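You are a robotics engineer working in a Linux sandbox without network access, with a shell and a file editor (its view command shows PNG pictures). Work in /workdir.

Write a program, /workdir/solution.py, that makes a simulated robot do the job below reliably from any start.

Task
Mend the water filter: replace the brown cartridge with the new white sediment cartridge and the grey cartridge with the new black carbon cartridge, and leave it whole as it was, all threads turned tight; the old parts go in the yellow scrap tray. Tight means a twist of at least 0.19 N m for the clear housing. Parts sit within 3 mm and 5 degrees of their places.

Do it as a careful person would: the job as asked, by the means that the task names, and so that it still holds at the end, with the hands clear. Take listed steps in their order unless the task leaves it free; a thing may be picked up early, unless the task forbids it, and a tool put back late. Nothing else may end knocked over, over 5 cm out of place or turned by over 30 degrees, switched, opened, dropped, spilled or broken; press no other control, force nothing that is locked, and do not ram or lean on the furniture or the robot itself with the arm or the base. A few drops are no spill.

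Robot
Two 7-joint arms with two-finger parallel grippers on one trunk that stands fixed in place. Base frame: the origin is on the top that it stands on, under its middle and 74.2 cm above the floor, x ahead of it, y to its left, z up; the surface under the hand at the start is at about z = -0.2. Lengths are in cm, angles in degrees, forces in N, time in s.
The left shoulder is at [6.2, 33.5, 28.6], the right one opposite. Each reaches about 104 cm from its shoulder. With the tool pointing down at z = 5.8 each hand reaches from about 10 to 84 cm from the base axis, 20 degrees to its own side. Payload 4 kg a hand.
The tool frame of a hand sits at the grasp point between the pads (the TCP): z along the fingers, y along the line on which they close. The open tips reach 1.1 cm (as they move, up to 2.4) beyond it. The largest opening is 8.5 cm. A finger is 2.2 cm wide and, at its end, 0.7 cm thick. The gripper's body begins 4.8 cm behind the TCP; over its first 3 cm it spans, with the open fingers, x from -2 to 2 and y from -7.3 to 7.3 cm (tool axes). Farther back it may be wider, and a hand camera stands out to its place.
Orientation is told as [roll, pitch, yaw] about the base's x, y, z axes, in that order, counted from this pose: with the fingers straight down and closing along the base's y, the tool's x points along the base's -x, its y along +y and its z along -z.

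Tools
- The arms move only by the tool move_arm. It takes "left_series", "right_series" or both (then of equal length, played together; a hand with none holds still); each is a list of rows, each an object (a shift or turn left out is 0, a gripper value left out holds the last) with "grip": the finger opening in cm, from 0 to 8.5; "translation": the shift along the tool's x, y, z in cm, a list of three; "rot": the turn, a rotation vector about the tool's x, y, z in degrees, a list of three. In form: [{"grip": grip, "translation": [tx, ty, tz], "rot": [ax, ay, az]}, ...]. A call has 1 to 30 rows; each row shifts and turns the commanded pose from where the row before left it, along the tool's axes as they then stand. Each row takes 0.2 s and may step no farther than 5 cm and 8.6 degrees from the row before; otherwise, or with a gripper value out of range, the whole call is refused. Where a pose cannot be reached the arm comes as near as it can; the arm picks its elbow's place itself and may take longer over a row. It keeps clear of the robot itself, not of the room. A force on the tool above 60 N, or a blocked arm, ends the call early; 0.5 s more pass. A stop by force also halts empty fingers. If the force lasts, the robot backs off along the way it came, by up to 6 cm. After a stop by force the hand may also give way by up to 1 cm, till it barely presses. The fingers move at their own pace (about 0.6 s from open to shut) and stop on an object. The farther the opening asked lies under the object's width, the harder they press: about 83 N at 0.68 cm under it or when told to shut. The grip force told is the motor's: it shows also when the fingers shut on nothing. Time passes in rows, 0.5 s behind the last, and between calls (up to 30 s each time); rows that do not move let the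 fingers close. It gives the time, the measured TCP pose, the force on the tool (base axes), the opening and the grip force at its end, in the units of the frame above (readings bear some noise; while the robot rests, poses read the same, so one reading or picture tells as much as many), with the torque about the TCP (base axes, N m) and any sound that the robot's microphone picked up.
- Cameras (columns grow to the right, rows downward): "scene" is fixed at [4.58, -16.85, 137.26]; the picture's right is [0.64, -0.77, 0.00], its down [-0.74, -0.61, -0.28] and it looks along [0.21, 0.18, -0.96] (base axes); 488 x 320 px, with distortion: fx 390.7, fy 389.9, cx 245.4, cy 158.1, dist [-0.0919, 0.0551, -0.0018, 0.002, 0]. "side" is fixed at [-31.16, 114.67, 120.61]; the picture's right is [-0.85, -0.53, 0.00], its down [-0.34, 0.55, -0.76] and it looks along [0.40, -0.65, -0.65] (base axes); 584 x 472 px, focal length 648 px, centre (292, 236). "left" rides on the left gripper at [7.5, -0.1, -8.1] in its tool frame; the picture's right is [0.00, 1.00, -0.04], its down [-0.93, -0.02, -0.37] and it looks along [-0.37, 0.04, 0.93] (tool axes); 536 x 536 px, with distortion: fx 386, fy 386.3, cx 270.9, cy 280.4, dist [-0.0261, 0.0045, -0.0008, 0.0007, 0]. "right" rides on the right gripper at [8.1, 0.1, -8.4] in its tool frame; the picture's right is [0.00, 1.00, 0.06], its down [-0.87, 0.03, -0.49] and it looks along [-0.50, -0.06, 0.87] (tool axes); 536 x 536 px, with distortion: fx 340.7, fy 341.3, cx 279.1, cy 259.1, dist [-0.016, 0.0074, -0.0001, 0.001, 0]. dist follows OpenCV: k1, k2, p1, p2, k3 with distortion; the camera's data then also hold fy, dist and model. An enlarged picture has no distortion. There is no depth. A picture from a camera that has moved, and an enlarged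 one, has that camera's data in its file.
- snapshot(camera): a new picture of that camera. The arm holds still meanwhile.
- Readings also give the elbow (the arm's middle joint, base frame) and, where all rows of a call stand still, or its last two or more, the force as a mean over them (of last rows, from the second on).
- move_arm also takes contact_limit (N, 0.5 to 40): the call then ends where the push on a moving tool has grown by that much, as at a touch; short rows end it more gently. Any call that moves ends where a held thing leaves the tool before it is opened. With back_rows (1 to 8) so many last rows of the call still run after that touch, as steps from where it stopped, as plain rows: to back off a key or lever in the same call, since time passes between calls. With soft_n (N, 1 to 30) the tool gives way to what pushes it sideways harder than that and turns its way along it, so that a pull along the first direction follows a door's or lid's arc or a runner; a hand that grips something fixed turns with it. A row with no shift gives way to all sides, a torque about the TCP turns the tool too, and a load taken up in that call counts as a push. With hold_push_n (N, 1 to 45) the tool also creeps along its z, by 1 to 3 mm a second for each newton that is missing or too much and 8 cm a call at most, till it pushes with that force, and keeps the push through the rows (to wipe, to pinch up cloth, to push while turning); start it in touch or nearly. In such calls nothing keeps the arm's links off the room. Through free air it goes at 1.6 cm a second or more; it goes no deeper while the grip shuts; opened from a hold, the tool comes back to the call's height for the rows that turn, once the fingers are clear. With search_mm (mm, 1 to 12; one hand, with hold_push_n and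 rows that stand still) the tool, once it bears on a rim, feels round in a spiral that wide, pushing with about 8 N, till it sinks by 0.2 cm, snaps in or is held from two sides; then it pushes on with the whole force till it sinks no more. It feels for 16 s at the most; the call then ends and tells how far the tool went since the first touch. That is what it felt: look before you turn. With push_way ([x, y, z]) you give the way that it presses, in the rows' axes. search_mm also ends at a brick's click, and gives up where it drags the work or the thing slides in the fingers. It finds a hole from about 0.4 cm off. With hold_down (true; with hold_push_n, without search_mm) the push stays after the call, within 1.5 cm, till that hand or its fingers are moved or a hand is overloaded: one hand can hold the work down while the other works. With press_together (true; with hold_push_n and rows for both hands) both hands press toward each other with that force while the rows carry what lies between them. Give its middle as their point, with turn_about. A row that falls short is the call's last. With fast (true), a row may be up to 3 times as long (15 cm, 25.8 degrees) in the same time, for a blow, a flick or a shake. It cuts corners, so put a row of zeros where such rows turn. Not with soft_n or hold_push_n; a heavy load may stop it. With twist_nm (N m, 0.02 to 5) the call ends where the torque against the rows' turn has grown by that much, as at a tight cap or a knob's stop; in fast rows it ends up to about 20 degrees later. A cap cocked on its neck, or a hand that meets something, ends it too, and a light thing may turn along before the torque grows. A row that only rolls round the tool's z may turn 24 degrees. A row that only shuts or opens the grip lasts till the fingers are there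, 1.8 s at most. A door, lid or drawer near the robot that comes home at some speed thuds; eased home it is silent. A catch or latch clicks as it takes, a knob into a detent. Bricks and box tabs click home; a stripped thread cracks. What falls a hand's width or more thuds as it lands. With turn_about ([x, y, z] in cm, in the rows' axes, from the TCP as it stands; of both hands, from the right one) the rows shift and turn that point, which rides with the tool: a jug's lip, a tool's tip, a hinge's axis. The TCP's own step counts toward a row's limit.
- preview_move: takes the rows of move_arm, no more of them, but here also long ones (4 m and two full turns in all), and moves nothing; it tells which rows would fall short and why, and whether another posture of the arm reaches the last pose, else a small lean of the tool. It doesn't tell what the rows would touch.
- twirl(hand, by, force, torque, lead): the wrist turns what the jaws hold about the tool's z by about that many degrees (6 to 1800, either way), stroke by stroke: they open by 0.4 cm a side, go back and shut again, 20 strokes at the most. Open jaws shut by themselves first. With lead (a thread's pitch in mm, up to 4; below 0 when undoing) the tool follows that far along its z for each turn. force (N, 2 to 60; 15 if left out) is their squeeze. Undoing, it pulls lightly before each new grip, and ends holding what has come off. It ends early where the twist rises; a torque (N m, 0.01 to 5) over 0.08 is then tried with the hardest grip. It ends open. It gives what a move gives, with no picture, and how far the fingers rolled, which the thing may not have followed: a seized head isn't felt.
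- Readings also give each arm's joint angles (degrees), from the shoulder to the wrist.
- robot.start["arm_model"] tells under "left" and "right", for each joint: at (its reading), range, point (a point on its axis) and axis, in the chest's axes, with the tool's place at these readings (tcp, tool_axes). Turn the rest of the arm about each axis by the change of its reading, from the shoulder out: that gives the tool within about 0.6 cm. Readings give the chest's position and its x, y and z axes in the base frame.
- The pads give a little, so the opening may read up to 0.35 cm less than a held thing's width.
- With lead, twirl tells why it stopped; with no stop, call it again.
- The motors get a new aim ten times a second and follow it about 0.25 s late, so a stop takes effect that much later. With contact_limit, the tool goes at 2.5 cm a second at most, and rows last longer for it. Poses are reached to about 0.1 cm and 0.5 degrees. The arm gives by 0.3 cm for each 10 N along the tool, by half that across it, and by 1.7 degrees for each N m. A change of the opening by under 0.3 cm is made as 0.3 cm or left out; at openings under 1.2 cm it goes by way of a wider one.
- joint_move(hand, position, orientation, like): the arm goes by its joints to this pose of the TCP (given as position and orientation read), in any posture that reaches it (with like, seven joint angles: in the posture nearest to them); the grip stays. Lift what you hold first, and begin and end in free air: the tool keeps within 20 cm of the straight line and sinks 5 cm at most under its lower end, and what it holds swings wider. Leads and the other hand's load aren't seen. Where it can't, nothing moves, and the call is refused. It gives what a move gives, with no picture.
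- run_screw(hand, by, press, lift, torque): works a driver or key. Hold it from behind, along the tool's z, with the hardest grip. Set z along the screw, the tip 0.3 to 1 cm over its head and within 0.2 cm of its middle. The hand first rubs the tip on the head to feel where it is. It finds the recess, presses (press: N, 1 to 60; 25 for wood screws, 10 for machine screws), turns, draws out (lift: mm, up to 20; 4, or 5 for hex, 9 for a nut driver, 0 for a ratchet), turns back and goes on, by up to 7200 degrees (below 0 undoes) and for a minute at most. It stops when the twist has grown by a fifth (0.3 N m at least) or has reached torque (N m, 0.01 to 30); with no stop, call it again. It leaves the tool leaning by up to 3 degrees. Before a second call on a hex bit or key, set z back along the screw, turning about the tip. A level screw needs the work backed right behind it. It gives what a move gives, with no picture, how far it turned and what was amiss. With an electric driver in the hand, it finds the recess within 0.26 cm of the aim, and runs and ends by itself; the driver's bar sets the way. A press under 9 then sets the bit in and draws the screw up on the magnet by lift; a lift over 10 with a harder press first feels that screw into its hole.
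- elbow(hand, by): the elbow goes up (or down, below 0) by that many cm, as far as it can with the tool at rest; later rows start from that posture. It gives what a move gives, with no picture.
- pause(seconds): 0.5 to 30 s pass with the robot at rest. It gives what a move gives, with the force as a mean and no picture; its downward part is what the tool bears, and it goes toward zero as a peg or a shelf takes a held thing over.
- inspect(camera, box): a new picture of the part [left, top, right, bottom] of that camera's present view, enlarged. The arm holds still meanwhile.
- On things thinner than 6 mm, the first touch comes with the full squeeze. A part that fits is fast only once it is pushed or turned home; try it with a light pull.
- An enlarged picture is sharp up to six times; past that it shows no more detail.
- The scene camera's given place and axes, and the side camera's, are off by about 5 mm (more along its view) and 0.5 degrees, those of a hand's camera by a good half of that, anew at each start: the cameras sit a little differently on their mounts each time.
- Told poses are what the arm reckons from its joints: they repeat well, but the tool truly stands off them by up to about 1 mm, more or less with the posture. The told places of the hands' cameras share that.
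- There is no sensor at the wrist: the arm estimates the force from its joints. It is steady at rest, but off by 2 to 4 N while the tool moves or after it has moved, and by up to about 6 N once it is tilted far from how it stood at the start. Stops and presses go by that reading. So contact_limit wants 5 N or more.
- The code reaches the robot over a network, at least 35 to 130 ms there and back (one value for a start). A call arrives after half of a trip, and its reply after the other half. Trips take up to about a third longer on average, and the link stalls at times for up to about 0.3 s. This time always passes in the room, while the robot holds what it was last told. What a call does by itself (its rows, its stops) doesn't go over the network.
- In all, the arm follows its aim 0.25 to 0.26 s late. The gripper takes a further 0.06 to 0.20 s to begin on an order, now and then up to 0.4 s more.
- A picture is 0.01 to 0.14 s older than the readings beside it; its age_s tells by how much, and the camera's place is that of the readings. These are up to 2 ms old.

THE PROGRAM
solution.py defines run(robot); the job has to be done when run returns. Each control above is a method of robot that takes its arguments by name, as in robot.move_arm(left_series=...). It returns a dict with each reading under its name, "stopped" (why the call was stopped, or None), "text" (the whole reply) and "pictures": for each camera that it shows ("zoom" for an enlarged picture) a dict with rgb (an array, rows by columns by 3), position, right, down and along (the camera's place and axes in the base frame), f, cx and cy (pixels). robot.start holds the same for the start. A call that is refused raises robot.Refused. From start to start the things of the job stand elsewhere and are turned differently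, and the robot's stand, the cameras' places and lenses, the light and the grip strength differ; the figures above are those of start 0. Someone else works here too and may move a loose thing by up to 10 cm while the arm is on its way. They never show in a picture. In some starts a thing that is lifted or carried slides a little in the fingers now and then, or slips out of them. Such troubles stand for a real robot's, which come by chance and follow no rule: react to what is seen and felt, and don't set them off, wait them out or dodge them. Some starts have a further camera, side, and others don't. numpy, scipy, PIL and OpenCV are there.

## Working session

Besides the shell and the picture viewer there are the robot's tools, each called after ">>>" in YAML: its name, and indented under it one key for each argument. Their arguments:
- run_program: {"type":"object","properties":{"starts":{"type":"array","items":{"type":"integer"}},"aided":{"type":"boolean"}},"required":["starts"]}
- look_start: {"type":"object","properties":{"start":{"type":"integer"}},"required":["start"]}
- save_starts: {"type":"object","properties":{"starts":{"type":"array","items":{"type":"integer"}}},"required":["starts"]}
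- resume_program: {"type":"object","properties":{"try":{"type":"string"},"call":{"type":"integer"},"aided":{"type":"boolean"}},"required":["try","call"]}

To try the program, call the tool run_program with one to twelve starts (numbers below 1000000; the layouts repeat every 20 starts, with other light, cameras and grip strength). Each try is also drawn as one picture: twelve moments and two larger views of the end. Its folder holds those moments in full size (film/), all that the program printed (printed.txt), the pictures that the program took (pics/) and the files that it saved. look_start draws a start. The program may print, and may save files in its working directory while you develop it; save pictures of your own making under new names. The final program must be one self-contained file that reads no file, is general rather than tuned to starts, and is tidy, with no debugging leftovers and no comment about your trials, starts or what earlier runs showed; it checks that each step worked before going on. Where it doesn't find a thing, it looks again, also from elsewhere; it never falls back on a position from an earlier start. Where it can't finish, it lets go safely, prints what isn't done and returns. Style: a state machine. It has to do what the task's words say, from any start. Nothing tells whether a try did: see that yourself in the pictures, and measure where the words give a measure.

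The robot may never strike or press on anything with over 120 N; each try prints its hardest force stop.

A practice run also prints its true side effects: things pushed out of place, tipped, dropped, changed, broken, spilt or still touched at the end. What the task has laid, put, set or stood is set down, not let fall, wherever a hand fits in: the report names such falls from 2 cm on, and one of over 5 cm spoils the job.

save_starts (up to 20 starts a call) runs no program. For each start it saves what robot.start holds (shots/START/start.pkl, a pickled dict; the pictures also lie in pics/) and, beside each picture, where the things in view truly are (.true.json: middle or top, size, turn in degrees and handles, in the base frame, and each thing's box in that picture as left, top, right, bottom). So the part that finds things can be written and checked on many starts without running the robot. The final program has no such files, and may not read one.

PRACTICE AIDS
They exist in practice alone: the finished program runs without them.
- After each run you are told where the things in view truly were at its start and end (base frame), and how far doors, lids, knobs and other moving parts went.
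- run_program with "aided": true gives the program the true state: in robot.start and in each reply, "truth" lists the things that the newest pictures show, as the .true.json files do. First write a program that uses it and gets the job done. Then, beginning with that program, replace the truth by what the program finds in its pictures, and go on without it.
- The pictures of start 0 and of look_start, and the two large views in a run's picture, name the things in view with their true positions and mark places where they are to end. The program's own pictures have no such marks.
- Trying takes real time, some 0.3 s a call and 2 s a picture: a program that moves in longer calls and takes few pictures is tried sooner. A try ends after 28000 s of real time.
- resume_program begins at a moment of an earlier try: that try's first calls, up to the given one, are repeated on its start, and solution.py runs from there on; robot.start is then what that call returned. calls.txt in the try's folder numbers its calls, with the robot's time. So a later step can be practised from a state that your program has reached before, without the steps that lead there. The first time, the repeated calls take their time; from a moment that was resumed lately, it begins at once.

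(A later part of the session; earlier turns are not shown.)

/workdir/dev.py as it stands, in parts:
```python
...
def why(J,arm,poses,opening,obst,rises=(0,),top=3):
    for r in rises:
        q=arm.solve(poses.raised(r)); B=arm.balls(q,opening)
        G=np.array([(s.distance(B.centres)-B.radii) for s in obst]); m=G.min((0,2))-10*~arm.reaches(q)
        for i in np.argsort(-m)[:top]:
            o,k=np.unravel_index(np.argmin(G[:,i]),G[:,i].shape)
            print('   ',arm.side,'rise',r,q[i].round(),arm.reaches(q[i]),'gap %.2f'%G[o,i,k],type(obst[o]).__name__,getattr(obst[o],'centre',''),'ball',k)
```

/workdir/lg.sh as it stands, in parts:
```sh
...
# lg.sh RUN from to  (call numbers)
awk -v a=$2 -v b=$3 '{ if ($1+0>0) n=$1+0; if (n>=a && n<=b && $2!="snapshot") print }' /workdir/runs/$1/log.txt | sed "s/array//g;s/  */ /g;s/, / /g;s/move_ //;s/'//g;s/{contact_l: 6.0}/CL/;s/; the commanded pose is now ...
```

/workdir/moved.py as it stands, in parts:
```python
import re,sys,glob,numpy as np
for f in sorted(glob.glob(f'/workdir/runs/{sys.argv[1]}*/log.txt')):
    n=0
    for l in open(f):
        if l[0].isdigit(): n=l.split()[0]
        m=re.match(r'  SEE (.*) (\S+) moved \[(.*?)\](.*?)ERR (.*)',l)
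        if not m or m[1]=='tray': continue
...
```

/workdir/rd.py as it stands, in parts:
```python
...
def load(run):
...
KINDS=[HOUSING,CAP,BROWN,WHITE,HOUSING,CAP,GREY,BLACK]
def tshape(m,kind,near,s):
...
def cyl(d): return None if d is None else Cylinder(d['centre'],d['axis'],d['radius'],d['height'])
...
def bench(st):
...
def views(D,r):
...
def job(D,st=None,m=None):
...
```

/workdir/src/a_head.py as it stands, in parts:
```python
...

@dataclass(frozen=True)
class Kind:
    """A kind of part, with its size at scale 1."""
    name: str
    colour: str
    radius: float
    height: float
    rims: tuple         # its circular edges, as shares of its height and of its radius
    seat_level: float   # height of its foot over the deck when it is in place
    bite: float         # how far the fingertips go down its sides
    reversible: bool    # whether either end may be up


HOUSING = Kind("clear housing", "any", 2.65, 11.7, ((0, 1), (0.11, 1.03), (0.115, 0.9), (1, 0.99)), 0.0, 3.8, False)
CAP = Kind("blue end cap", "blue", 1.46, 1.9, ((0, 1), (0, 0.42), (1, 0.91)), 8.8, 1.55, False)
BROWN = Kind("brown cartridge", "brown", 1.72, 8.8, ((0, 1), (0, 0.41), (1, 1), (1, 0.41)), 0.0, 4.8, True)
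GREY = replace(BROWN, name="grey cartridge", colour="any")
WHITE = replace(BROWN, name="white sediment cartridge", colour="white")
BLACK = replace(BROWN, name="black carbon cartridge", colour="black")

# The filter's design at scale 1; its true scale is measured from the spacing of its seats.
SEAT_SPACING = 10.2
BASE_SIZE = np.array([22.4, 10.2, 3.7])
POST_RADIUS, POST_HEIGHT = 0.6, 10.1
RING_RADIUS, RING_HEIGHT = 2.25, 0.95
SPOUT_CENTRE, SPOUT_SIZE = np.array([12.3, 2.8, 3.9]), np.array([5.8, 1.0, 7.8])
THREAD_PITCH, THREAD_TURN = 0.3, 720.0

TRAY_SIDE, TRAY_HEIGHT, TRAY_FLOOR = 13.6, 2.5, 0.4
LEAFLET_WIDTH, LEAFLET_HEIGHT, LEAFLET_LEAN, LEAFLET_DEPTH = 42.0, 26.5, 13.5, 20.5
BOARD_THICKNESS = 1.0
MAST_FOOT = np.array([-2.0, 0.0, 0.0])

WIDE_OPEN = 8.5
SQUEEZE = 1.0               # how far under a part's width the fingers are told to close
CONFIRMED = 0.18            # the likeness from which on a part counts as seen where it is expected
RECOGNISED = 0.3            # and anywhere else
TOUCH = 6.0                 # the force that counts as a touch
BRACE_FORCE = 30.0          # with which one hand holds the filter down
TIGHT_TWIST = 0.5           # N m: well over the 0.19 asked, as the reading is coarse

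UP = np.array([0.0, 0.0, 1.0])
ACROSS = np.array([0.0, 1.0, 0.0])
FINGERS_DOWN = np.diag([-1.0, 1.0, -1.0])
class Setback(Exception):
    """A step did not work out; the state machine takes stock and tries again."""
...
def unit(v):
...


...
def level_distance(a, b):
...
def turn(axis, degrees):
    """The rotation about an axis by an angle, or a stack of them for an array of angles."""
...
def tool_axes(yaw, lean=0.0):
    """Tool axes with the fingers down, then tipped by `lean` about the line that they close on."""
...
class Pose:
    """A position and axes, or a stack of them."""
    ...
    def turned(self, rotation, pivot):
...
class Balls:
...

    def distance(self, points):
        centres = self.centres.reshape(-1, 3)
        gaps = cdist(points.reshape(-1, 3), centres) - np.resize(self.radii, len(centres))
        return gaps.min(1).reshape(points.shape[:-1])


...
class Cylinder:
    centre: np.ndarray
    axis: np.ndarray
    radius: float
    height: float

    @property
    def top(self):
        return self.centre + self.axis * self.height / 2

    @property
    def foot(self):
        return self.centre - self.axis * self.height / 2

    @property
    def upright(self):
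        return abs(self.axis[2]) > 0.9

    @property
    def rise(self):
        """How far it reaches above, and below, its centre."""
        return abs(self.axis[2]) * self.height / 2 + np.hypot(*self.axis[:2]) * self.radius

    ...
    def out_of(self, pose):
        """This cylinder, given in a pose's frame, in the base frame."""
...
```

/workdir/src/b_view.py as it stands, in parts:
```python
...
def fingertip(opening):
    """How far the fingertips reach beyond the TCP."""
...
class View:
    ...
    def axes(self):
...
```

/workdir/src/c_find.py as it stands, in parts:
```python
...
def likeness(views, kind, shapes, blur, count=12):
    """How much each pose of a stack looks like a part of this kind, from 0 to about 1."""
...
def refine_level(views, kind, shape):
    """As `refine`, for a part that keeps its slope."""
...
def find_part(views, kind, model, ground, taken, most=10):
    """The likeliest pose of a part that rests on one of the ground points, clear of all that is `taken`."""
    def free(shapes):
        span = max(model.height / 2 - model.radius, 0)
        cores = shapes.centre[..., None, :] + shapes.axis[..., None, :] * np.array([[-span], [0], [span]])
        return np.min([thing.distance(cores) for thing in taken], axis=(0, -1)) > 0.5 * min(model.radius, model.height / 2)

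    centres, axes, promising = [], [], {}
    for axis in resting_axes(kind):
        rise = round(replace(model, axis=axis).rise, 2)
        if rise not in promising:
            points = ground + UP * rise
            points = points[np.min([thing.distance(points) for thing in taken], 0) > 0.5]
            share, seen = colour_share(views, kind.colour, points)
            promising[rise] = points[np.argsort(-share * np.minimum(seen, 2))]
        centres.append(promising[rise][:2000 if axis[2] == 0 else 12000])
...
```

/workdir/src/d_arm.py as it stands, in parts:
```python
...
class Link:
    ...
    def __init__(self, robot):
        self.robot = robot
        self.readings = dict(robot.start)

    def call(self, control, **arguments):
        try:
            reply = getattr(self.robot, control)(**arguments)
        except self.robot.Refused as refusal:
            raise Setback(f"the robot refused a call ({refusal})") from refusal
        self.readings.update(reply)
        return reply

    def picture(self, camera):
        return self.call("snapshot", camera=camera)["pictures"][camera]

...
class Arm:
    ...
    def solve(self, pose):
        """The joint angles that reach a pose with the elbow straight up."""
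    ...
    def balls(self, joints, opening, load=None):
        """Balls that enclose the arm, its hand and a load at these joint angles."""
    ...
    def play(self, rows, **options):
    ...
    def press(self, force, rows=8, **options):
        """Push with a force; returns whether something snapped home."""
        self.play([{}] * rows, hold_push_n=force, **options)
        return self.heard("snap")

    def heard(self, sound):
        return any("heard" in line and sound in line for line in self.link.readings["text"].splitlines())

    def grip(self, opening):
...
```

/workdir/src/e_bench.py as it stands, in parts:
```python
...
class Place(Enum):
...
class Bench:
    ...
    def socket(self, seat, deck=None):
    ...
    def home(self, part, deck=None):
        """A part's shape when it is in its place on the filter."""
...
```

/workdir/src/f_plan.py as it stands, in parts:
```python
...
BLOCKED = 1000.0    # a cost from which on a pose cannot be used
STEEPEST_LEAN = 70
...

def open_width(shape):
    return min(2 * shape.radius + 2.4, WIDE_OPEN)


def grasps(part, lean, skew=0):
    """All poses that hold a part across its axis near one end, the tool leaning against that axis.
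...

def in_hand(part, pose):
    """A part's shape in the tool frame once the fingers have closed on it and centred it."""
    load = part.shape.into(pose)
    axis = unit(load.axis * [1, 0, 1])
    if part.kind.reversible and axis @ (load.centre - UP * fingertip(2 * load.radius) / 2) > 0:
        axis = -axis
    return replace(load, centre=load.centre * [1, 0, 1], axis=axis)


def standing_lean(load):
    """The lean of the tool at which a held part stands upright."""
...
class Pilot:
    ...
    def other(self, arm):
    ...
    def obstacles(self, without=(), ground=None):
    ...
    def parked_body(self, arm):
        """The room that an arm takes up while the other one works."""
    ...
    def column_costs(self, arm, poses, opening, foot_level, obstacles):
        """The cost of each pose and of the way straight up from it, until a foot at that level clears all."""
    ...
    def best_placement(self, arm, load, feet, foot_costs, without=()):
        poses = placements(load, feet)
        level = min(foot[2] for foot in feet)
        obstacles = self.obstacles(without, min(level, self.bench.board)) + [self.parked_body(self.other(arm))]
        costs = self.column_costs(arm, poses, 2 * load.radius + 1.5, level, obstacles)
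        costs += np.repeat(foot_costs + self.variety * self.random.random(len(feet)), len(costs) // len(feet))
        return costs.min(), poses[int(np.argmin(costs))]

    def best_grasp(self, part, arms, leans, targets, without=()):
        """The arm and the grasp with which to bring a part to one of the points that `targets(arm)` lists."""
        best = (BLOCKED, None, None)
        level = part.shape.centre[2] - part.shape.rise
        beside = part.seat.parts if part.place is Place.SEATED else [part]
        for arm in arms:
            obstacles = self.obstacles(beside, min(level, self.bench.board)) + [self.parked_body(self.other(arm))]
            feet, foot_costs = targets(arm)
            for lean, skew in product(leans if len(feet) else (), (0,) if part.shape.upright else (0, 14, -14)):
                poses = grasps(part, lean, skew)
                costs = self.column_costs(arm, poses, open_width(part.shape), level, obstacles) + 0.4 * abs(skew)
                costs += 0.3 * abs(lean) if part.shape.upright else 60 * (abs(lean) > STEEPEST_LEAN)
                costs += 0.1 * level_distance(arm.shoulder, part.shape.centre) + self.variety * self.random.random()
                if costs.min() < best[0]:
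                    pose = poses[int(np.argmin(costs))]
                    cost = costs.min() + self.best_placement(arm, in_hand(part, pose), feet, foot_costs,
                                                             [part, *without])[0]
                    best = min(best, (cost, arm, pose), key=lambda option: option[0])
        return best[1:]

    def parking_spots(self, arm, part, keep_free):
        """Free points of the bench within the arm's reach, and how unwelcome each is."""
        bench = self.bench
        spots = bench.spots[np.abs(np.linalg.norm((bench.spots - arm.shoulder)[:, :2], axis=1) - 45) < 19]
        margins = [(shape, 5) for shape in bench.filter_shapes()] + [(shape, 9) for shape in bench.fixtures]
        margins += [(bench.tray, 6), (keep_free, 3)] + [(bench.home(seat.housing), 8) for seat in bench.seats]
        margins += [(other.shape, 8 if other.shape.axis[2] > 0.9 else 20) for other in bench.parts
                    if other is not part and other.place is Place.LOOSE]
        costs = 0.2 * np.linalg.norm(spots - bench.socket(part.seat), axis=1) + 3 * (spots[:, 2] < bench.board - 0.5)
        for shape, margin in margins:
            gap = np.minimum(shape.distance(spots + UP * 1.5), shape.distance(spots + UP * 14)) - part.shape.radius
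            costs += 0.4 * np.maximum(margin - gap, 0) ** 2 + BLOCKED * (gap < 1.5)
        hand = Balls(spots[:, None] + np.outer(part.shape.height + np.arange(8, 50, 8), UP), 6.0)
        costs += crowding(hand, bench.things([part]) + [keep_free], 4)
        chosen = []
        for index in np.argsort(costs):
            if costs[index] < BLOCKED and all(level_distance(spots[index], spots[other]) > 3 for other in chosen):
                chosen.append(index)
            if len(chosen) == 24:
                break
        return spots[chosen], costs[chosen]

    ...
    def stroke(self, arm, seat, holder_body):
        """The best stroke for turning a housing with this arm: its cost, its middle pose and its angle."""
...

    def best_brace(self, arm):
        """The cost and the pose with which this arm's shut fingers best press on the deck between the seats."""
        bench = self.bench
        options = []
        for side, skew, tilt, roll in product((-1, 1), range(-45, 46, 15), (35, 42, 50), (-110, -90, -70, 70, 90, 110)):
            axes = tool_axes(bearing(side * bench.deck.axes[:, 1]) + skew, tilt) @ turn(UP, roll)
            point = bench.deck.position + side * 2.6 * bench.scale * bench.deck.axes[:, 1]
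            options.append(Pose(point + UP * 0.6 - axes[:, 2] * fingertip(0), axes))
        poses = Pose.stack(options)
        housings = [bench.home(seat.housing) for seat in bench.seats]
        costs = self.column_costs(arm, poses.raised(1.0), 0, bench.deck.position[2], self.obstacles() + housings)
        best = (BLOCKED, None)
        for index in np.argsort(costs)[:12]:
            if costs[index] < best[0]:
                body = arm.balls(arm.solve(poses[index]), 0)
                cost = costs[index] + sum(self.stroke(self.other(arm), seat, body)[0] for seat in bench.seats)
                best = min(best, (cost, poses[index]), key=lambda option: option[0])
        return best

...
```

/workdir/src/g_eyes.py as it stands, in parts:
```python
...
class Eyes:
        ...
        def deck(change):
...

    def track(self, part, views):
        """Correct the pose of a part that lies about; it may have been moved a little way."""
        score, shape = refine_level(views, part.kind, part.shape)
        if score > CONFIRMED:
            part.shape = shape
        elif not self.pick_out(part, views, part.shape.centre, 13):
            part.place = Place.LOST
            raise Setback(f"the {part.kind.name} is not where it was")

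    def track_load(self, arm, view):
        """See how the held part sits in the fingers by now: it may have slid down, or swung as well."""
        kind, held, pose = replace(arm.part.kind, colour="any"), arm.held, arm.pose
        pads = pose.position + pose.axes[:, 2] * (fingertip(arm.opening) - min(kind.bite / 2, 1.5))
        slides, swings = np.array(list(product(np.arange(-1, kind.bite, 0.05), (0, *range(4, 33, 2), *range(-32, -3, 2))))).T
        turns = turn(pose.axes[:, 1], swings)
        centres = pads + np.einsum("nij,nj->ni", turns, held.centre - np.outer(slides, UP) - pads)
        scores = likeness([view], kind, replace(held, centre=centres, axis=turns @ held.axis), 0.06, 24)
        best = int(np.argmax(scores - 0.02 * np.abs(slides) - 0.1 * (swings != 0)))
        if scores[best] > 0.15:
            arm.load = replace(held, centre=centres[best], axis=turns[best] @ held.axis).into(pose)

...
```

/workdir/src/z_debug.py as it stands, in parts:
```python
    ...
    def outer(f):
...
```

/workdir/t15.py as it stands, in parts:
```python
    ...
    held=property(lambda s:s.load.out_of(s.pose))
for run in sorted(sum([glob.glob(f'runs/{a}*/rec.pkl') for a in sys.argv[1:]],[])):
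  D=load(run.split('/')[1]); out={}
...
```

```bash
cd /workdir && python3 moved.py 018 | cut -c1-140 | head -40; for s in 0 204; do grep -B5 "SETBACK the fingers" runs/018_start$s/log.txt | grep -v snapshot | sed "s/\['head.*//; s/array//g" | cut -c1-170; done; grep -n "SETBACK\|^==" runs/018_start216/log.txt | sed -n 10,16p | cut -c1-80; grep -B22 -m1 "SETBACK the cap" runs/018_start216/log.txt | grep -v snapshot | sed "s/'head pan[^']*'//; s/array//g; s/, / /g; s/j3.*j7 [-0-9]*//" | cut -c1-170
```

```text
0 162 SEE load clear housing 0.13 moved [0. 0. 0.] 0.0 ERR (([0.12, 0.07, 0.63]), 0)
0 164 SEE load clear housing 0.32 moved [-0.  0.  -0.75] 0.0 ERR (([ 0.07, 0.06, -0.07]), 0)
0 315 SEE blue end cap 0.25 moved [-0.03 0.04 0.02] ERR (([ 1.91, -4.06, 0.08]), 0)
0 471 SEE load clear housing 0.22 moved [-0. -0. -0.7] 0.0 ERR (([-0.01, 0.02, -0.04]), 0)
204 316 SEE blue end cap 0.27 moved [ 0.02 -0.  0.07] ERR (([ 0.9 , -8.11, 0.22]), 0)
208 340 SEE load blue end cap 0.35 moved [ 0. -0. -0.8] 0.0 ERR (([ 0.15, -0.13, -0.22]), 0)
208 378 SEE load blue end cap 0.26 moved [ 0.  0. -0.8] 0.0 ERR (([ 0.16, -0. , -0.28]), 0)
208 394 SEE blue end cap 0.25 moved [ 0.01 0.09 -0.02] ERR (([ 8.57, -1.96, 0.24]), 0)
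208 428 SEE filter 0.87 moved [-0.5  0.68] ERR [-0.25 0.15 -0.1  0.21]
212 385 SEE load clear housing 0.23 moved [-0. -0.  1.1] 0.0 ERR (([-0.02, -0.04, 0.01]), 0)
216 305 SEE filter 0.9 moved [-0.05 -0.06] ERR [ 0.09 -0.3 -0.02 -0.29]
216 480 SEE blue end cap 0.26 moved [ 0.12 -0.09 0.22] ERR (([-7.79, 4.2 , 0.44]), 0)
216 574 SEE filter 0.73 moved [ 0.03 -0.01] ERR [ 0.02 -0.25 0.09 -0.26]
216 611 SEE filter 0.77 moved [ 0.02 -0.02] ERR [ 0.03 -0.27 0.12 -0.28]
216 739 SEE filter 0.89 moved [ 0.03 -0.05] ERR [-0.02 -0.25 0.05 -0.26]
216 784 SEE filter 0.81 moved [-0.05 -0. ] ERR [-0.01 -0.26 -0.05 -0.25]
  SEE blue end cap 0.25 moved [-0.03  0.04  0.02] ERR (([ 1.91, -4.06,  0.08]), 0)
316 t729 move_ r 1  [43.13, -43.35, 5.54] [0.3, 0.0, 119.9] F [-0.1, -0.3, 1.6] Tz -0.07 w 5.32 g 0 j3 1 j7 -44  
317 t731 move_ r 6 {'contact_l': 6.0} [43.09, -43.34, 2.53] [-0.1, -0.2, 119.9] F [-0.3, 1.0, 0.7] Tz -0.1 w 5.32 g 0 j3 0 j7 -43  
318 t732 move_ r 1  [43.1, -43.35, 2.52] [-0.1, -0.2, 120.4] F [0.5, 0.2, 1.2] Tz -0.06 w 1.92 g 0 j3 0 j7 -43  
319 t733 move_ r 1  [43.1, -43.35, 2.52] [-0.1, -0.2, 120.4] F [0.5, 0.3, 1.2] Tz -0.07 w 5.32 g 0 j3 0 j7 -43  
SETBACK the fingers did not get the blue end cap
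  SEE blue end cap 0.27 moved [ 0.02 -0.    0.07] ERR (([ 0.9 , -8.11,  0.22]), 0)
317 t727 move_ l 1  [48.03, 41.32, 5.49] [-0.1, 0.0, -167.9] F [1.4, 0.6, -0.9] Tz 0.14 w 5.47 g 0 j3 0 j7 -1  
318 t729 move_ l 7 {'contact_l': 6.0} [48.03, 41.3, 2.37] [0.3, 0.2, -167.9] F [0.6, 1.1, 0.3] Tz 0.03 w 5.47 g 0 j3 0 j7 -1  
319 t730 move_ l 1  [48.02, 41.3, 2.36] [0.3, 0.2, -168.4] F [0.4, 0.8, 0.2] Tz 0.05 w 2.09 g 0 j3 -1 j7 0  
320 t732 move_ l 1  [48.06, 41.28, 2.46] [0.3, 0.2, -168.4] F [0.3, 0.8, 0.0] Tz -0.03 w 5.47 g 0 j3 -1 j7 0  
SETBACK the fingers did not get the blue end cap
362:== FIT ('blue end cap', -1) fitter right real 1275 cpu 40
397:SETBACK the cap did not snap home
398:== RECOVER ('blue end cap', -1) fitter right real 1353 cpu 41
412:== FIT ('blue end cap', -1) fitter right real 1379 cpu 42
446:SETBACK the cap did not snap home
447:== RECOVER ('blue end cap', -1) fitter right real 1442 cpu 43
461:== FIT ('blue end cap', -1) fitter right real 1472 cpu 43
325 t762 move_ r 6 {'contact_l': 6.0} [23.12 -57.71 2.01] [0.2 -0.4 120.2] F [0.5 -0.4 -0.6] Tz 0.17 w 5.53 g 0   
326 t764 move_ r 1  [23.09 -57.72 2.06] [0.0 -0.1 119.9] F [-0.2 -0.1 0.5] Tz -0.01 w 3.17 g 51   
327 t766 move_ r 11  [23.21 -57.68 22.83] [0.0 -0.1 119.9] F [-0.5 1.2 -2.1] Tz -0.1 w 3.17 g 50   
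  SEE load blue end cap 0.35 moved [ 0.  -0.   0.1] 0.0 ERR (([-0.09  0.02 -0.06]) 0)
329 t770 joint r 0  [39.22 -38.39 22.95] [0.1 -0.1 -145.2] F [-0.7 -0.8 -0.9] Tz -0.08 w 3.17 g 50   
330 t773 joint r 0  [35.69 -10.55 22.87] [-0.1 -0.1 -49.9] F [0.7 0.4 -0.8] Tz 0.06 w 3.17 g 51   
  SEE load blue end cap 0.34 moved [-0.   -0.   -0.15] 0.0 ERR (([ 0.03 -0.04 -0.25]) 0)
332 t779 joint r 0  [35.72 -10.58 22.92] [0.0 -0.2 -150.1] F [0.7 0.1 -0.9] Tz 0.03 w 3.17 g 51   
  SEE load blue end cap 0.38 moved [0.  0.  0.1] 0.0 ERR (([-0.05  0.03 -0.1 ]) 0)
  SEE filter 0.78 moved [0.   0.27] ERR [ 0.11 -0.04 -0.04 -0.02]
334 t781 move_ r 2  [35.75 -10.33 20.66] [0.0 -0.3 -150.1] F [0.2 -0.3 -0.2] Tz 0.15 w 3.17 g 51   
335 t782 move_ r 5 {'contact_l': 6.0} [35.78 -10.3 18.46] [-0.2 0.2 -150.1] F [-0.1 0.1 -1.2] Tz 0.05 w 3.17 g 50   
336 t785 move_ r 11 {'contact_l': 6.0} [35.7 -10.31 16.98] [0.4 -0.1 -150.1] F [0.5 0.9 -1.1] Tz 0.11 w 3.17 g 51   
337 t786 move_ r 1 {'contact_l': 6.0} [35.72 -10.32 16.75] [-0.1 -0.5 -150.1] F [-2.4 0.8 -0.3] Tz 0.2 w 3.17 g 51   
338 t787 move_ r 11 {'contact_l': 6.0} [35.63 -10.32 16.42] [0.0 -0.1 -150.1] F [-1.8 0.9 -2.7] Tz 0.17 w 3.17 g 50  stopped in row 4 (right hand): the force on the tool 
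339 t789 move_ r 7 {'contact_l': 6.0} [35.64 -10.31 16.42] [0.2 -0.2 -150.1] F [-2.8 2.4 -0.8] Tz 0.13 w 3.17 g 51  stopped in row 5 (right hand): the force on the tool c
340 t791 move_ r 8 {'hold_push': 22} [35.64 -10.31 16.41] [0.1 -0.1 -150.1] F [-8.2 -2.9 22.1] Tz 0.13 w 3.17 g 51   
341 t793 move_ r 8 {'hold_push': 33} [35.65 -10.32 16.4] [0.0 0.1 -150.1] F [-10.7 -5.0 33.8] Tz 0.09 w 3.17 g 50   
342 t796 move_ r 8 {'hold_push': 44} [35.65 -10.32 16.39] [-0.1 0.3 -150.1] F [-12.5 -6.6 42.2] Tz 0.1 w 3.17 g 50   
SETBACK the cap did not snap home
```

```bash
cd /workdir && for s in 216 208; do grep "heard\|SETBACK the cap" runs/018_start$s/log.txt | sed "s/'head pan[^']*'//; s/array//g; s/, / /g; s/j3.*j7 [-0-9]*//; s/stopped in row.*\[/STOP [/; s/Tz.* g [0-9]*//" | cut -c1-170 | head -12; done; grep -B8 -m1 "SETBACK the cap" runs/018_start208/log.txt | grep -v snapshot | sed "s/'head pan[^']*'//; s/array//g; s/, / /g; s/j3.*j7 [-0-9]*//; s/stopped in row.*\[/STOP [/" | cut -c1-170; grep -B2 "REFUSED" runs/018_start205/log.txt | cut -c1-420
```

```text
175 t405 move_ r 20 {'contact_l': 40} [35.75 -10.27 19.22] [-0.1 0.0 -144.5] F [0.0 0.0 -0.8]    ['heard: pop']
197 t454 move_ r 20 {'contact_l': 40} [34.7 -21.09 19.19] [0.0 -0.1 -155.8] F [0.2 -0.3 -2.9]    ['heard: pop']
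338 t787 move_ r 11 {'contact_l': 6.0} [35.63 -10.32 16.42] [0.0 -0.1 -150.1] F [-1.8 0.9 -2.7]   STOP ['heard: snap']
SETBACK the cap did not snap home
343 t797 move_ r 4  [35.88 -10.33 20.97] [-0.2 0.1 -150.1] F [0.8 0.5 -1.3]    ['heard: pop']
377 t868 move_ l 11 {'contact_l': 6.0} [35.72 -10.28 16.35] [-0.1 0.0 45.0] F [-2.4 1.7 -0.5]   STOP ['heard: snap']
SETBACK the cap did not snap home
382 t878 move_ l 4  [35.82 -10.34 20.28] [-0.2 0.0 45.0] F [0.2 0.1 0.0]    ['heard: pop']
419 t964 move_ r 12 {'contact_l': 6.0} [35.79 -10.31 16.39] [0.0 -0.1 135.3] F [-2.3 2.6 -1.4]   STOP ['heard: snap']
SETBACK the cap did not snap home
424 t974 move_ r 4  [35.95 -10.42 20.9] [-0.2 0.4 135.3] F [0.2 0.0 -2.0]    ['heard: pop']
455 t1040 move_ r 11 {'contact_l': 6.0} [35.77 -10.3 16.42] [0.2 0.4 -105.0] F [-1.9 4.0 -1.6]   STOP ['heard: snap']
175 t411 move_ r 20 {'contact_l': 40} [36.96 2.84 19.85] [0.3 0.0 -131.9] F [-0.5 -0.9 -0.2]    ['heard: pop']
195 t458 move_ r 20 {'contact_l': 40} [40.54 -7.61 19.9] [0.0 0.0 -144.1] F [-0.7 -1.5 -0.6]    ['heard: pop']
333 t791 move_ r 8 {'hold_push': 8 'search_mm': 4} [37.0 2.86 16.91] [0.0 0.2 -134.8] F [-0.4 -0.8 1.6]   STOP [-0.07 -0.1 -0.98]' 'heard: snap']
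338 t801 move_ r 8 {'hold_push': 44} [37.16 3.06 16.3] [-0.3 0.9 -134.8] F [-5.7 -9.0 43.0]    ['heard: pop']
SETBACK the cap did not snap home
372 t879 move_ l 12 {'contact_l': 6.0} [36.68 2.57 17.02] [0.1 0.4 75.1] F [2.0 -0.3 -3.2]   STOP ['heard: snap']
SETBACK the cap did not snap home
377 t889 move_ l 4  [36.48 2.5 21.23] [0.1 0.2 75.0] F [-2.5 -0.1 -1.5]    ['heard: pop']
435 t1015 move_ r 8 {'hold_push': 22} [36.02 3.13 16.93] [-0.4 -0.2 119.9] F [1.2 -4.8 21.8]    ['heard: snap']
461 t1068 move_ r 8 {'hold_push': 22} [39.92 -7.22 16.93] [0.0 -0.1 -150.2] F [-7.3 -5.6 20.9]    ['heard: snap']
  SEE load blue end cap 0.4 moved [0.   0.   0.05] 0.0 ERR (([-0.07 -0.07 -0.02]) 0)
333 t791 move_ r 8 {'hold_push': 8 'search_mm': 4} [37.0 2.86 16.91] [0.0 0.2 -134.8] F [-0.4 -0.8 1.6] Tz -0.16 w 3.14 g 36  STOP [-0.07 -0.1 -0.98]' 'heard: snap']
334 t793 move_ r 9 {'contact_l': 6.0} [37.0 2.86 16.91] [0.0 0.2 -134.8] F [-0.3 -0.4 1.5] Tz -0.16 w 3.14 g 37  stopped in row 4 (right hand): the force on the tool chan
335 t794 move_ r 7 {'contact_l': 6.0} [37.0 2.86 16.91] [0.0 0.2 -134.8] F [-0.2 -0.3 1.6] Tz -0.15 w 3.14 g 37  stopped in row 5 (right hand): the force on the tool chan
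336 t796 move_ r 8 {'hold_push': 22} [37.01 2.86 16.9] [0.0 0.4 -134.8] F [-4.7 -5.7 21.6] Tz -0.19 w 3.14 g 37   
337 t799 move_ r 8 {'hold_push': 33} [37.11 2.95 16.45] [-0.1 0.9 -134.9] F [-5.2 -5.8 31.0] Tz -0.16 w 3.14 g 36   
338 t801 move_ r 8 {'hold_push': 44} [37.16 3.06 16.3] [-0.3 0.9 -134.8] F [-5.7 -9.0 43.0] Tz -0.19 w 3.14 g 36   ['heard: pop']
SETBACK the cap did not snap home
503 snapshot right
SETBACK the robot refused a call (it found no way there; nothing moved)
REFUSED joint_move {'hand': 'right', 'position': [19.19550305086728, -31.46444519556904, 24.715797358043826], 'orientation': [1.90833280887811e-14, -19.99999999999998, 20.000000000000004], 'like': [-32.44317234221447, -39.43833414712784, -0.0, 142.85504127374864, -17.39099507113828, 65.11323307198539, -121.78310131637444]} the robot refused a call (it found no way there; nothing moved)
```

```bash
cd /workdir && cat > t16.py <<'E'
from rd import *
D=load('018_start203'); J=job(D); b=J.bench; P=J.pilot
print([(type(f).__name__,f.centre) for f in b.fixtures])
for a in J.arms:
    c,p=P.best_brace(a); print(a.side,c,p and (p.position,a.solve(p).round()))
    if p:
        body=a.balls(a.solve(p),0); o=P.other(a)
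        for s in b.seats:
            poses=grasps(replace(s.housing,shape=b.home(s.housing)),0); ob=P.obstacles(s.parts)+[body]
            print(np.minimum(P.column_costs(o,poses,6.8,b.deck.position[2],ob),99).round().astype(int))
D=load('018_start7'); J=job(D); b=J.bench; P=J.pilot; part=b.parts[7]; print(part.shape); print([(type(f).__name__,f.centre) for f in b.fixtures])
a=J.arms[0]
for lean in (45,-45,60,90,120):
    print(lean); why(J,a,grasps(part,lean),open_width(part.shape),P.obstacles([part],part.shape.centre[2]-part.shape.rise),(0,8,20),1)
E
python3 t16.py; grep -B3 -m1 "SETBACK" runs/018_start203/log.txt | cut -c1-150
```

```text
[('Cylinder', array([-2.,  0., 20.])), ('Cylinder', array([ 6.  , 33.01,  9.  ])), ('Cylinder', array([  6.  , -32.99,   9.  ])), ('Box', array([55.  ,  0.3 , 12.45])), ('Box', array([87.86, -0.06, -0.35]))]
left 15.625574416883026 (array([32.65, -6.32,  6.34]), array([ 83.,  56.,   0.,  90.,  47.,  70., 103.]))
[ 6  6  5 99 99 99  4  3  3  3  5  6  5  3  4  5  5  4  3  3  3  3  3  3  3  5  6  5  3  5]
[ 6  8 99 99 99  9  6  3  3  2  1  1  1  2  3  5  6  6  7  8  7  5  3  3  2  1  1  1  2  4]
right 18.511984971868934 (array([32.55, -4.45,  6.34]), array([ 82.,  48.,   0., 116.,  60.,  56.,  87.]))
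[ 6  4  2  0  0  0  1  2  3  3  6  6  5  3  3  3  2  1  0  0  1  2  3  4  5 99 99 99  5  5]
[ 4  5  6  7  8  7  4  2  0  0  0  0  0  1  2  4  5  5  7  8  7  5  2  1  1 99 99  1  2  3]
Cylinder(centre=array([60.37, 19.97,  0.98]), axis=array([ 1. , -0.1,  0. ]), radius=1.754396802311091, height=8.975983639731163)
[('Cylinder', array([-2.,  0., 20.])), ('Cylinder', array([ 5.98, 33.  ,  9.  ])), ('Cylinder', array([  5.98, -33.  ,   9.  ])), ('Box', array([58.66, -6.96, 13.42])), ('Box', array([ 91.08, -12.32,   0.62]))]
45
    left rise 0 [ 19.  50.   0. 130. 166.  45.  -0.] True gap -1.35 Box [58.66 -6.96 13.42] ball 14
    left rise 8 [ 19.  36.   0. 130. 162.  32.   6.] True gap 1.04 Box [58.66 -6.96 13.42] ball 13
    left rise 20 [ 19.  18.   0. 124. 121.  11.  49.] False gap 3.58 Cylinder [ 5.98 33.    9.  ] ball 30
-45
    left rise 0 [ 19.  50.   0. 130. 166.  45. 180.] False gap -1.35 Box [58.66 -6.96 13.42] ball 5
    left rise 8 [  19.   36.    0.  130.  162.   32. -174.] False gap 1.04 Box [58.66 -6.96 13.42] ball 4
    left rise 20 [  19.   18.    0.  124.  121.   11. -131.] False gap 3.58 Cylinder [ 5.98 33.    9.  ] ball 30
60
    left rise 0 [ 17.  43.   0. 118. 153.  12.  17.] True gap -1.29 Box [58.66 -6.96 13.42] ball 14
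    left rise 8 [ 17.  32.   0. 116.  72.   6.  98.] False gap 0.84 Box [58.66 -6.96 13.42] ball 13
    left rise 20 [ 17.  19.   0. 108.  14.  24. 158.] True gap 3.58 Cylinder [ 5.98 33.    9.  ] ball 30
90
    left rise 0 [13. 52.  0. 80. -0. 48. -8.] True gap -2.19 Box [58.66 -6.96 13.42] ball 6
    left rise 8 [13. 45.  0. 76. -0. 58. -8.] True gap -1.05 Box [58.66 -6.96 13.42] ball 5
    left rise 20 [13. 39.  0. 66. -0. 76. -8.] True gap 3.16 Box [58.66 -6.96 13.42] ball 2
120
    left rise 0 [  17.   44.    0.  116.  150.   11. -160.] False gap -1.21 Box [58.66 -6.96 13.42] ball 5
    left rise 8 [ 17.  33.   0. 114.  60.   6. -69.] False gap 0.17 Box [58.66 -6.96 13.42] ball 5
    left rise 20 [ 17.  21.   0. 106.  13.  25. -21.] True gap 3.58 Cylinder [ 5.98 33.    9.  ] ball 30
66 t181 joint l 0  [32.64, -6.32, 21.89] [48.1, -15.3, -43.9] F [1.2, -0.7, 2.0] Tz 0.28 w 0.0 g 34 j3 1 j7 117  
67 t187 move_ l 29 {'contact_l': 6.0} [32.64, -6.29, 7.39] [48.1, -15.3, -43.9] F [1.9, -0.8, 2.9] Tz 0.27 w 0.0 g 33 j3 0 j7 104  
68 t191 move_ l 16 {'hold_push': 30.0} [32.42, -6.5, 6.17] [56.8, -16.0, -44.9] F [-1.0, -2.5, 30.0] Tz 0.52 w 0.0 g 34 j3 2 j7 102  
SETBACK there is no room to turn the housing
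```

View /workdir/runs/018_start7/film.png

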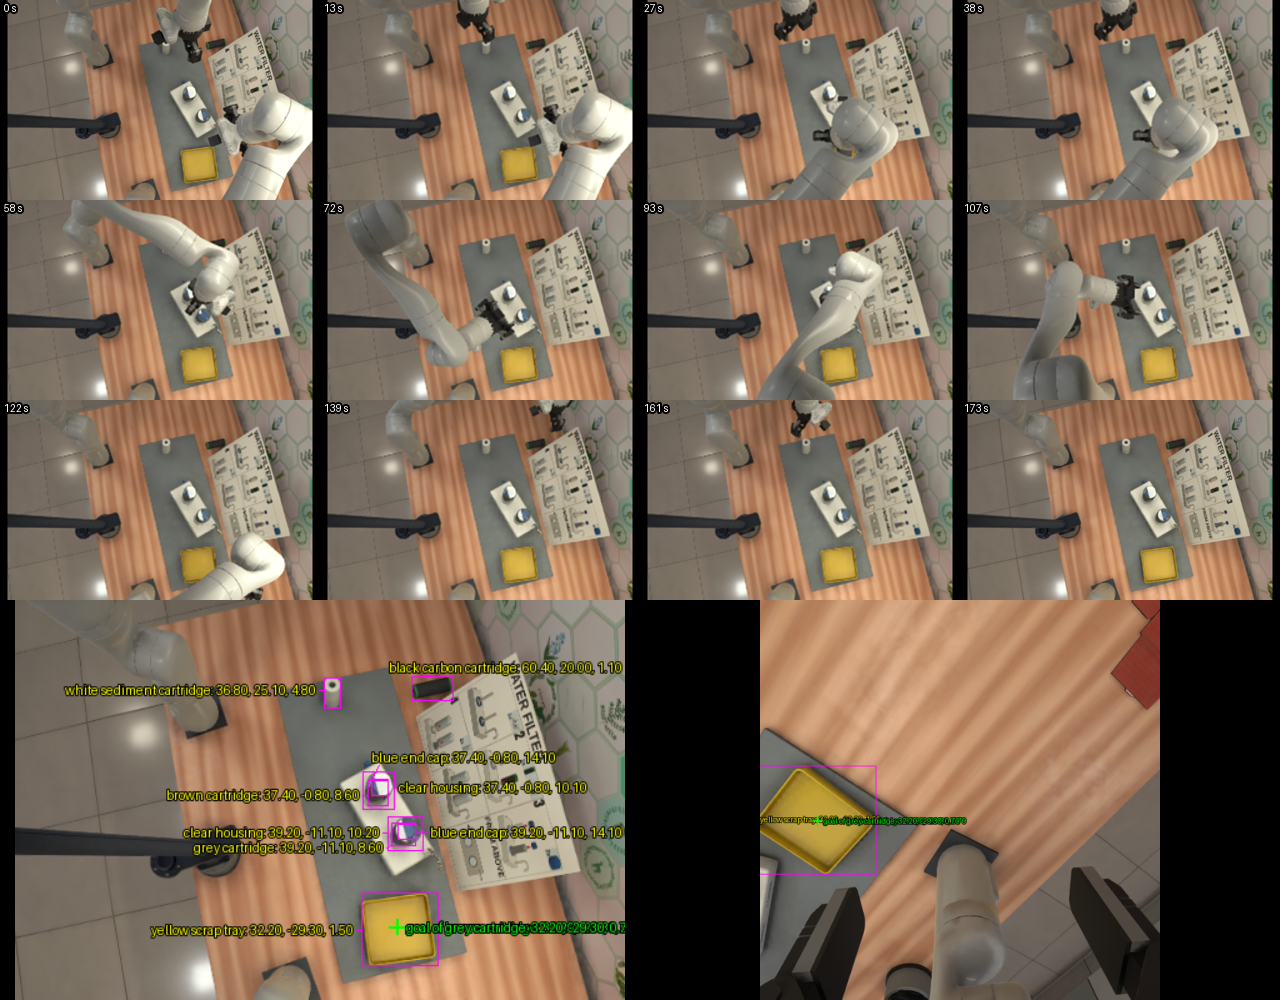

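```bash
cd /workdir && cat > t16.py <<'E'
from rd import *
D=load('018_start203'); J=job(D); b=J.bench; P=J.pilot
a,o=J.arms
for ori in ([48.1,-15.3,-43.9],[56.8,-16,-44.9]):
    p=Pose(np.array([32.42,-6.5,6.17]),Rotation.from_euler('xyz',ori,degrees=True).as_matrix()@FINGERS_DOWN); print(p.axes[:,2],a.solve(p))
    body=a.balls(a.solve(p),0); s=b.seats[0]
    poses=grasps(replace(s.housing,shape=b.home(s.housing)),0); ob=P.obstacles(s.parts)+[body]
    print(np.minimum(P.column_costs(o,poses,6.8,b.deck.position[2],ob),99).round().astype(int)); why(J,o,poses,6.8,ob,(0,15),1)
E
python3 t16.py; grep -h -B1 "hold_push': 30" runs/01[78]*/log.txt | grep -v "^--" | sed 's/.*} \[/[/; s/ Tz.*j3/ j3/; s/\[.head.*//; s/, / /g' | paste - - | awk 'NR%3==0' | cut -c1-170
```

```text
[ 0.64  0.41 -0.64] [ 82.91  56.12   0.    89.42  47.22  69.91 102.7 ]
[ 6  6  5 99 99 99  4  3  3  3  4  4  4  3  4  5  5  4  3  3  3  3  3  3  3  4  4  4  3  5]
    right rise 0 [ 47.  30.   0. 100.  -0.  50. 157.] True gap 0.92 Balls  ball 31
    right rise 15 [ 47.  20.   0.  85.  -0.  75. 133.] True gap 1.34 Balls  ball 30
[ 0.7   0.49 -0.53] [ 84.95  61.8    0.    83.98  48.8   78.61 100.93]
[99 99 99 99 99 99 99 99 99 99 99 99 99 99 99 99 99 99 99 99 99 99 99 99 99 99 99 99 99 99]
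    right rise 0 [ 47.  30.   0. 100.  -0.  50. 133.] True gap -0.16 Balls  ball 30
    right rise 15 [ 47.  20.   0.  85.  -0.  75. 133.] True gap -0.16 Balls  ball 30
[30.74 -9.77 8.02] [-48.3 -15.2 42.2] F [0.5 0.5 -1.5] j3 -8 j7 -63  	[30.69 -9.61 6.51] [-52.7 -14.0 42.7] F [0.8 3.0 29.1] j3 -10 j7 -72  
[35.93 -5.86 8.21] [-48.3 -15.2 49.7] F [3.2 -1.9 2.6] j3 0 j7 90  	[35.74 -5.72 6.94] [-53.7 -15.4 51.3] F [0.9 0.6 29.4] j3 1 j7 86  
[33.97 -7.12 7.49] [48.1 -15.2 -51.9] F [2.1 4.8 -2.1] j3 0 j7 104  	[33.83 -7.24 6.1] [52.8 -15.4 -52.5] F [1.0 5.5 32.4] j3 1 j7 102  
[33.65 0.7 7.97] [48.3 -15.3 -42.2] F [-0.1 0.4 2.1] j3 0 j7 97  	[33.57 0.41 6.66] [56.8 -13.0 -43.0] F [-1.6 -1.6 29.7] j3 0 j7 99  
[33.6 -5.13 8.51] [48.3 -15.2 -56.9] F [-2.0 0.6 -1.4] j3 0 j7 102  	[33.48 -5.2 7.1] [52.7 -14.5 -57.8] F [-2.4 -0.5 28.8] j3 1 j7 100  
[29.05 1.78 8.3] [-48.3 -15.3 33.1] F [-2.5 -1.8 2.7] j3 0 j7 98  	[28.99 1.96 7.04] [-52.5 -13.1 34.9] F [-2.4 1.6 30.4] j3 -1 j7 100  
[32.64 -6.29 7.39] [48.1 -15.3 -43.9] F [1.9 -0.8 2.9] j3 0 j7 104  	[32.42 -6.5 6.17] [56.8 -16.0 -44.9] F [-1.0 -2.5 30.0] j3 2 j7 102  
[29.2 -0.54 7.76] [-48.2 -15.3 30.1] F [2.0 -0.7 -0.6] j3 1 j7 96  	[29.13 -0.32 6.47] [-54.9 -14.5 30.5] F [1.4 1.5 30.4] j3 2 j7 97  
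[33.92 -4.05 7.83] [48.3 -15.1 -41.4] F [-0.2 -3.9 -1.1] j3 -1 j7 102  	[33.98 -4.22 6.49] [50.8 -9.8 -41.3] F [0.0 -6.9 29.6] j3 -2 j7 108  
[30.06 1.52 7.58] [-48.2 -15.1 46.9] F [0.1 2.4 1.6] j3 0 j7 97  	[29.92 1.68 6.41] [-53.5 -14.2 48.5] F [-4.1 3.4 30.9] j3 0 j7 96  
[37.84 -2.73 8.23] [-48.3 -14.9 67.4] F [-1.4 1.7 0.4] j3 2 j7 85  	[37.79 -2.63 7.01] [-50.3 -14.2 67.9] F [-2.3 1.2 30.3] j3 2 j7 84  
[35.36 -3.33 7.4] [-48.3 -14.9 50.0] F [-0.2 0.5 -0.4] j3 0 j7 92  	[35.33 -3.13 5.98] [-51.3 -12.3 50.9] F [-0.8 0.7 28.3] j3 0 j7 94  
```

```bash
cd /workdir && python3 - <<'E'
def sub(p,*pairs):
    s=open(p).read()
    for a,b in pairs:
        assert s.count(a)==1,(p,a,s.count(a))
        s=s.replace(a,b)
    open(p,'w').write(s)
def between(p,a,b,new):
    s=open(p).read(); i=s.index(a); j=s.index(b,i); open(p,'w').write(s[:i]+new+s[j:])
import inspect
open('ed.py','w').write('''def sub(p,*pairs):
    s=open(p).read()
    for a,b in pairs:
        assert s.count(a)==1,(p,a,s.count(a))
        s=s.replace(a,b)
    open(p,'w').write(s)
def between(p,a,b,new):
    s=open(p).read(); i=s.index(a); j=s.index(b,i); open(p,'w').write(s[:i]+new+s[j:])
''')
sub('src/d_arm.py',
('''        self.readings = dict(robot.start)
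''','''        self.readings = dict(robot.start)
        self.snapped = False    # whether the last sound of a push fit was that of going home
'''),
('''        self.readings.update(reply)
''','''        self.readings.update(reply)
        sounds = " ".join(line for line in reply["text"].splitlines() if line.startswith("heard"))
        if "snap" in sounds or "pop" in sounds:
            self.snapped = sounds.rfind("snap") > sounds.rfind("pop")
'''),
('''        """Push with a force; returns whether something snapped home."""
        self.play([{}] * rows, hold_push_n=force, **options)
        return self.heard("snap")

    def heard(self, sound):
        return any("heard" in line and sound in line for line in self.link.readings["text"].splitlines())
''','''        self.play([{}] * rows, hold_push_n=force, **options)
'''))
between('src/f_plan.py','def open_width','def in_hand','''@dataclass
class Grasp:
    arm: Arm
    pose: Pose
    opening: float


def open_width(shape):
    return min(2 * shape.radius + 2.0, WIDE_OPEN)


def grasps(part, lean, skew=0, bank=0, aside=0):
    """All poses that hold a part across its axis near one end, the tool leaning against that axis.

    For a lying part in a tight place they may be skewed about the vertical, banked about its axis
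    or set aside; it then swivels or rolls into the closing fingers.
    """
    shape = part.shape
    if shape.upright:
        frames = tool_axes(np.arange(0, 360, 12))
    else:
        level = unit(np.cross(UP, shape.axis))
        ends = (1, -1) if part.kind.reversible else (1,)
        frames = np.array([np.column_stack([np.cross(y, z), y, z])
                           for z in np.outer(ends, -shape.axis) for y in (level, -level)])
    behind = shape.radius - 1.15
    corner = behind * np.cos(np.radians(lean)) + 1.1 * abs(np.sin(np.radians(lean)))
    pivot = shape.centre - frames[..., 2] * (shape.height / 2 - part.kind.bite + corner)
    axes = turn(UP, skew) @ frames @ turn(UP, bank) @ turn(ACROSS, lean)
    return Pose(pivot + axes @ [0, aside, behind - fingertip(2 * shape.radius)], axes)


def grasp_styles(shape, leans):
    """Rows of (cost, lean, skew, bank, aside) for taking a part, the plainest first."""
    if shape.upright:
        return sorted((0.3 * abs(lean), lean, 0, 0, 0) for lean in leans)
    slack = (WIDE_OPEN - open_width(shape)) / 2
    return sorted((60 * (abs(lean) > STEEPEST_LEAN) + 6 * abs(skew) + 9 * abs(bank) + 5 * abs(aside),
                   lean, 14 * skew, 14 * bank, slack * aside)
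                  for lean in leans for skew, bank, aside in product((-1, 0, 1), repeat=3))


''')
between('src/f_plan.py','        costs += np.repeat(foot_costs','    def parking_spots','''        costs += np.repeat(foot_costs + self.variety * self.random.random(len(feet)), len(costs) // len(feet))
        if abs(standing_lean(load)) > STEEPEST_LEAN:
            # A part that is laid down needs room at its top end, to be taken from there and stood up.
            laid = load.out_of(poses)
            retakes = Pose(laid.top + UP * 2, tool_axes(np.degrees(np.arctan2(laid.axis[:, 1], laid.axis[:, 0])), 45))
            costs += np.minimum(self.column_costs(arm, retakes, open_width(load), level, obstacles), 50)
        return costs.min(), poses[int(np.argmin(costs))]

    def best_grasp(self, part, arms, leans, targets, without=()):
        """The best grasp for bringing a part to one of the targets, which are points with their costs, or None."""
        feet, foot_costs = targets
        lowest, best = BLOCKED, None
        level = part.shape.centre[2] - part.shape.rise
        beside = part.seat.parts if level_distance(part.shape.centre, self.bench.socket(part.seat)) < 1 else [part]
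        for arm in arms if len(feet) else ():
            obstacles = self.obstacles(beside, min(level, self.bench.board)) + [self.parked_body(self.other(arm))]
            for cost, lean, skew, bank, aside in grasp_styles(part.shape, leans):
                cost += 0.1 * level_distance(arm.shoulder, part.shape.centre) + self.variety * self.random.random()
                if cost >= lowest:
                    continue
                poses, opening = grasps(part, lean, skew, bank, aside), open_width(part.shape) + 2 * abs(aside)
                costs = cost + self.column_costs(arm, poses, opening, level, obstacles)
                if costs.min() < lowest:
                    pose = poses[int(np.argmin(costs))]
                    cost = costs.min() + self.best_placement(arm, in_hand(part, pose), feet, foot_costs, [part, *without])[0]
                    if cost < lowest:
                        lowest, best = cost, Grasp(arm, pose, opening)
        return best

    def best_nudge(self, part):
        """How shut fingers best bear on top of a part, and the way in which to roll or drag it into the open."""
        shape, things = part.shape, self.bench.things([part])
        ways = turn(UP, np.arange(0, 360, 20))[..., 0]
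        cores = shape.core + 3 * ways[:, None]
        room = np.min([thing.distance(cores + UP * height) - 0.4 * height for thing in things for height in (0, 8)], (0, 2))
        way = ways[int(np.argmax(room + 0.1 * self.variety * self.random.random(len(ways))))]
        leans = np.repeat([0, 20, 40, -20], 12)
        axes = tool_axes(np.tile(np.arange(0, 360, 30), 4), leans)
        poses = Pose(shape.centre + UP * (shape.rise + 1.2) - 0.5 * way - axes[..., 2] * fingertip(0), axes)
        options = []
        for arm in self.arms:
            costs = self.column_costs(arm, poses, 0, shape.centre[2], things + [self.parked_body(self.other(arm))])
            costs += 0.2 * np.abs(leans)
            options.append((costs.min(), Grasp(arm, poses[int(np.argmin(costs))], 0)))
        cost, grasp = min(options, key=lambda option: option[0])
        return grasp if cost < BLOCKED else None, way

''')
between('src/f_plan.py','''                body = arm.balls(arm.solve(poses[index]), 0)''','''                best = min(best, (cost, poses''','''                body = self.brace_room(arm, poses[index])
                cost = costs[index] + sum(self.stroke(self.other(arm), seat, body)[0] for seat in bench.seats)
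''')
sub('src/f_plan.py',('''    def best_brace(self, arm):''','''    def brace_room(self, arm, pose):
        """The room that an arm needs to press on the deck from this pose; its hand sags as it presses."""
        sagged = pose.turned(turn(unit(np.cross(pose.axes[:, 2], UP)), 5), pose.position)
        return arm.balls(arm.solve(Pose.stack([pose, sagged])), 0)

    def best_brace(self, arm):'''),("np.argsort(costs)[:12]","np.argsort(costs)[:30]"))
sub('src/a_head.py',('''    def distance(self, points):
        offset = points - self.centre
''','''    @property
    def core(self):
        """Three points on the axis, about which balls of its radius fill it."""
        span = max(self.height / 2 - self.radius, 0)
        return self.centre[..., None, :] + self.axis[..., None, :] * np.array([[-span], [0], [span]])

    def distance(self, points):
        offset = points - self.centre
'''))
between('src/c_find.py','    def free(shapes):','    centres, axes, promising','''    def free(shape):
        return min(thing.distance(shape.core).min() for thing in taken) > 0.5 * min(model.radius, model.height / 2)

''')
between('src/g_eyes.py','''    def track(self, part, views):''','''    def track_load''','''    def track(self, part, views):
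        """Correct the pose of a part that lies about; it may have been moved, even between two pictures."""
        _, shape = refine_level(views, part.kind, part.shape)
        stack = replace(shape, centre=shape.centre[None], axis=shape.axis[None])
        if likeness(views[-1:], part.kind, stack, 0.06, 24)[0] > CONFIRMED:
            part.shape = shape
        else:
            part.place = Place.LOST
            raise Setback(f"the {part.kind.name} is not where it was")

''')
E
cat > t17.py <<'E'
from rd import *
out={}
for run in sorted(sum([glob.glob(f'runs/{a}*/rec.pkl') for a in sys.argv[1:]],[])):
  D=load(run.split('/')[1])
  for i,r in enumerate(D['rec']):
    if r['what']!='track': continue
    k=KINDS[r['part']]; V=views(D,r); sh=cyl((D['rec'][i+1]['state'] if i+1<len(D['rec']) else D['end'])['parts'][r['part']][1]); t=tshape(r['views'][-1],k,sh.centre,1)
    st=replace(sh,centre=sh.centre[None],axis=sh.axis[None])
    out.setdefault((k.name[:5],len(V),t is not None and level_distance(t.centre,sh.centre)<.5),[]).append([likeness([v],k,st,.06,24)[0] for v in V])
for k,x in sorted(out.items()): print(k,len(x),np.min(x,0),np.median(x,0),np.max(x,0))
E
python3 t17.py 017 018
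```

```text
('black', 2, True) 21 [0.38 0.34] [0.52 0.46] [0.55 0.61]
('blue ', 2, False) 4 [0.44 0.  ] [0.46 0.  ] [0.48 0.  ]
('blue ', 2, True) 50 [0.4 0.4] [0.45 0.52] [0.5  0.59]
('brown', 2, True) 3 [0.48 0.38] [0.51 0.43] [0.52 0.43]
('brown', 3, True) 18 [0.41 0.43 0.42] [0.47 0.48 0.47] [0.52 0.52 0.52]
('clear', 2, True) 36 [0.31 0.28] [0.38 0.34] [0.43 0.41]
('grey ', 2, True) 8 [0.28 0.34] [0.39 0.38] [0.49 0.43]
('grey ', 3, True) 18 [0.26 0.41 0.42] [0.45 0.48 0.46] [0.51 0.52 0.52]
('white', 2, True) 20 [0.36 0.15] [0.5  0.43] [0.54 0.53]
```

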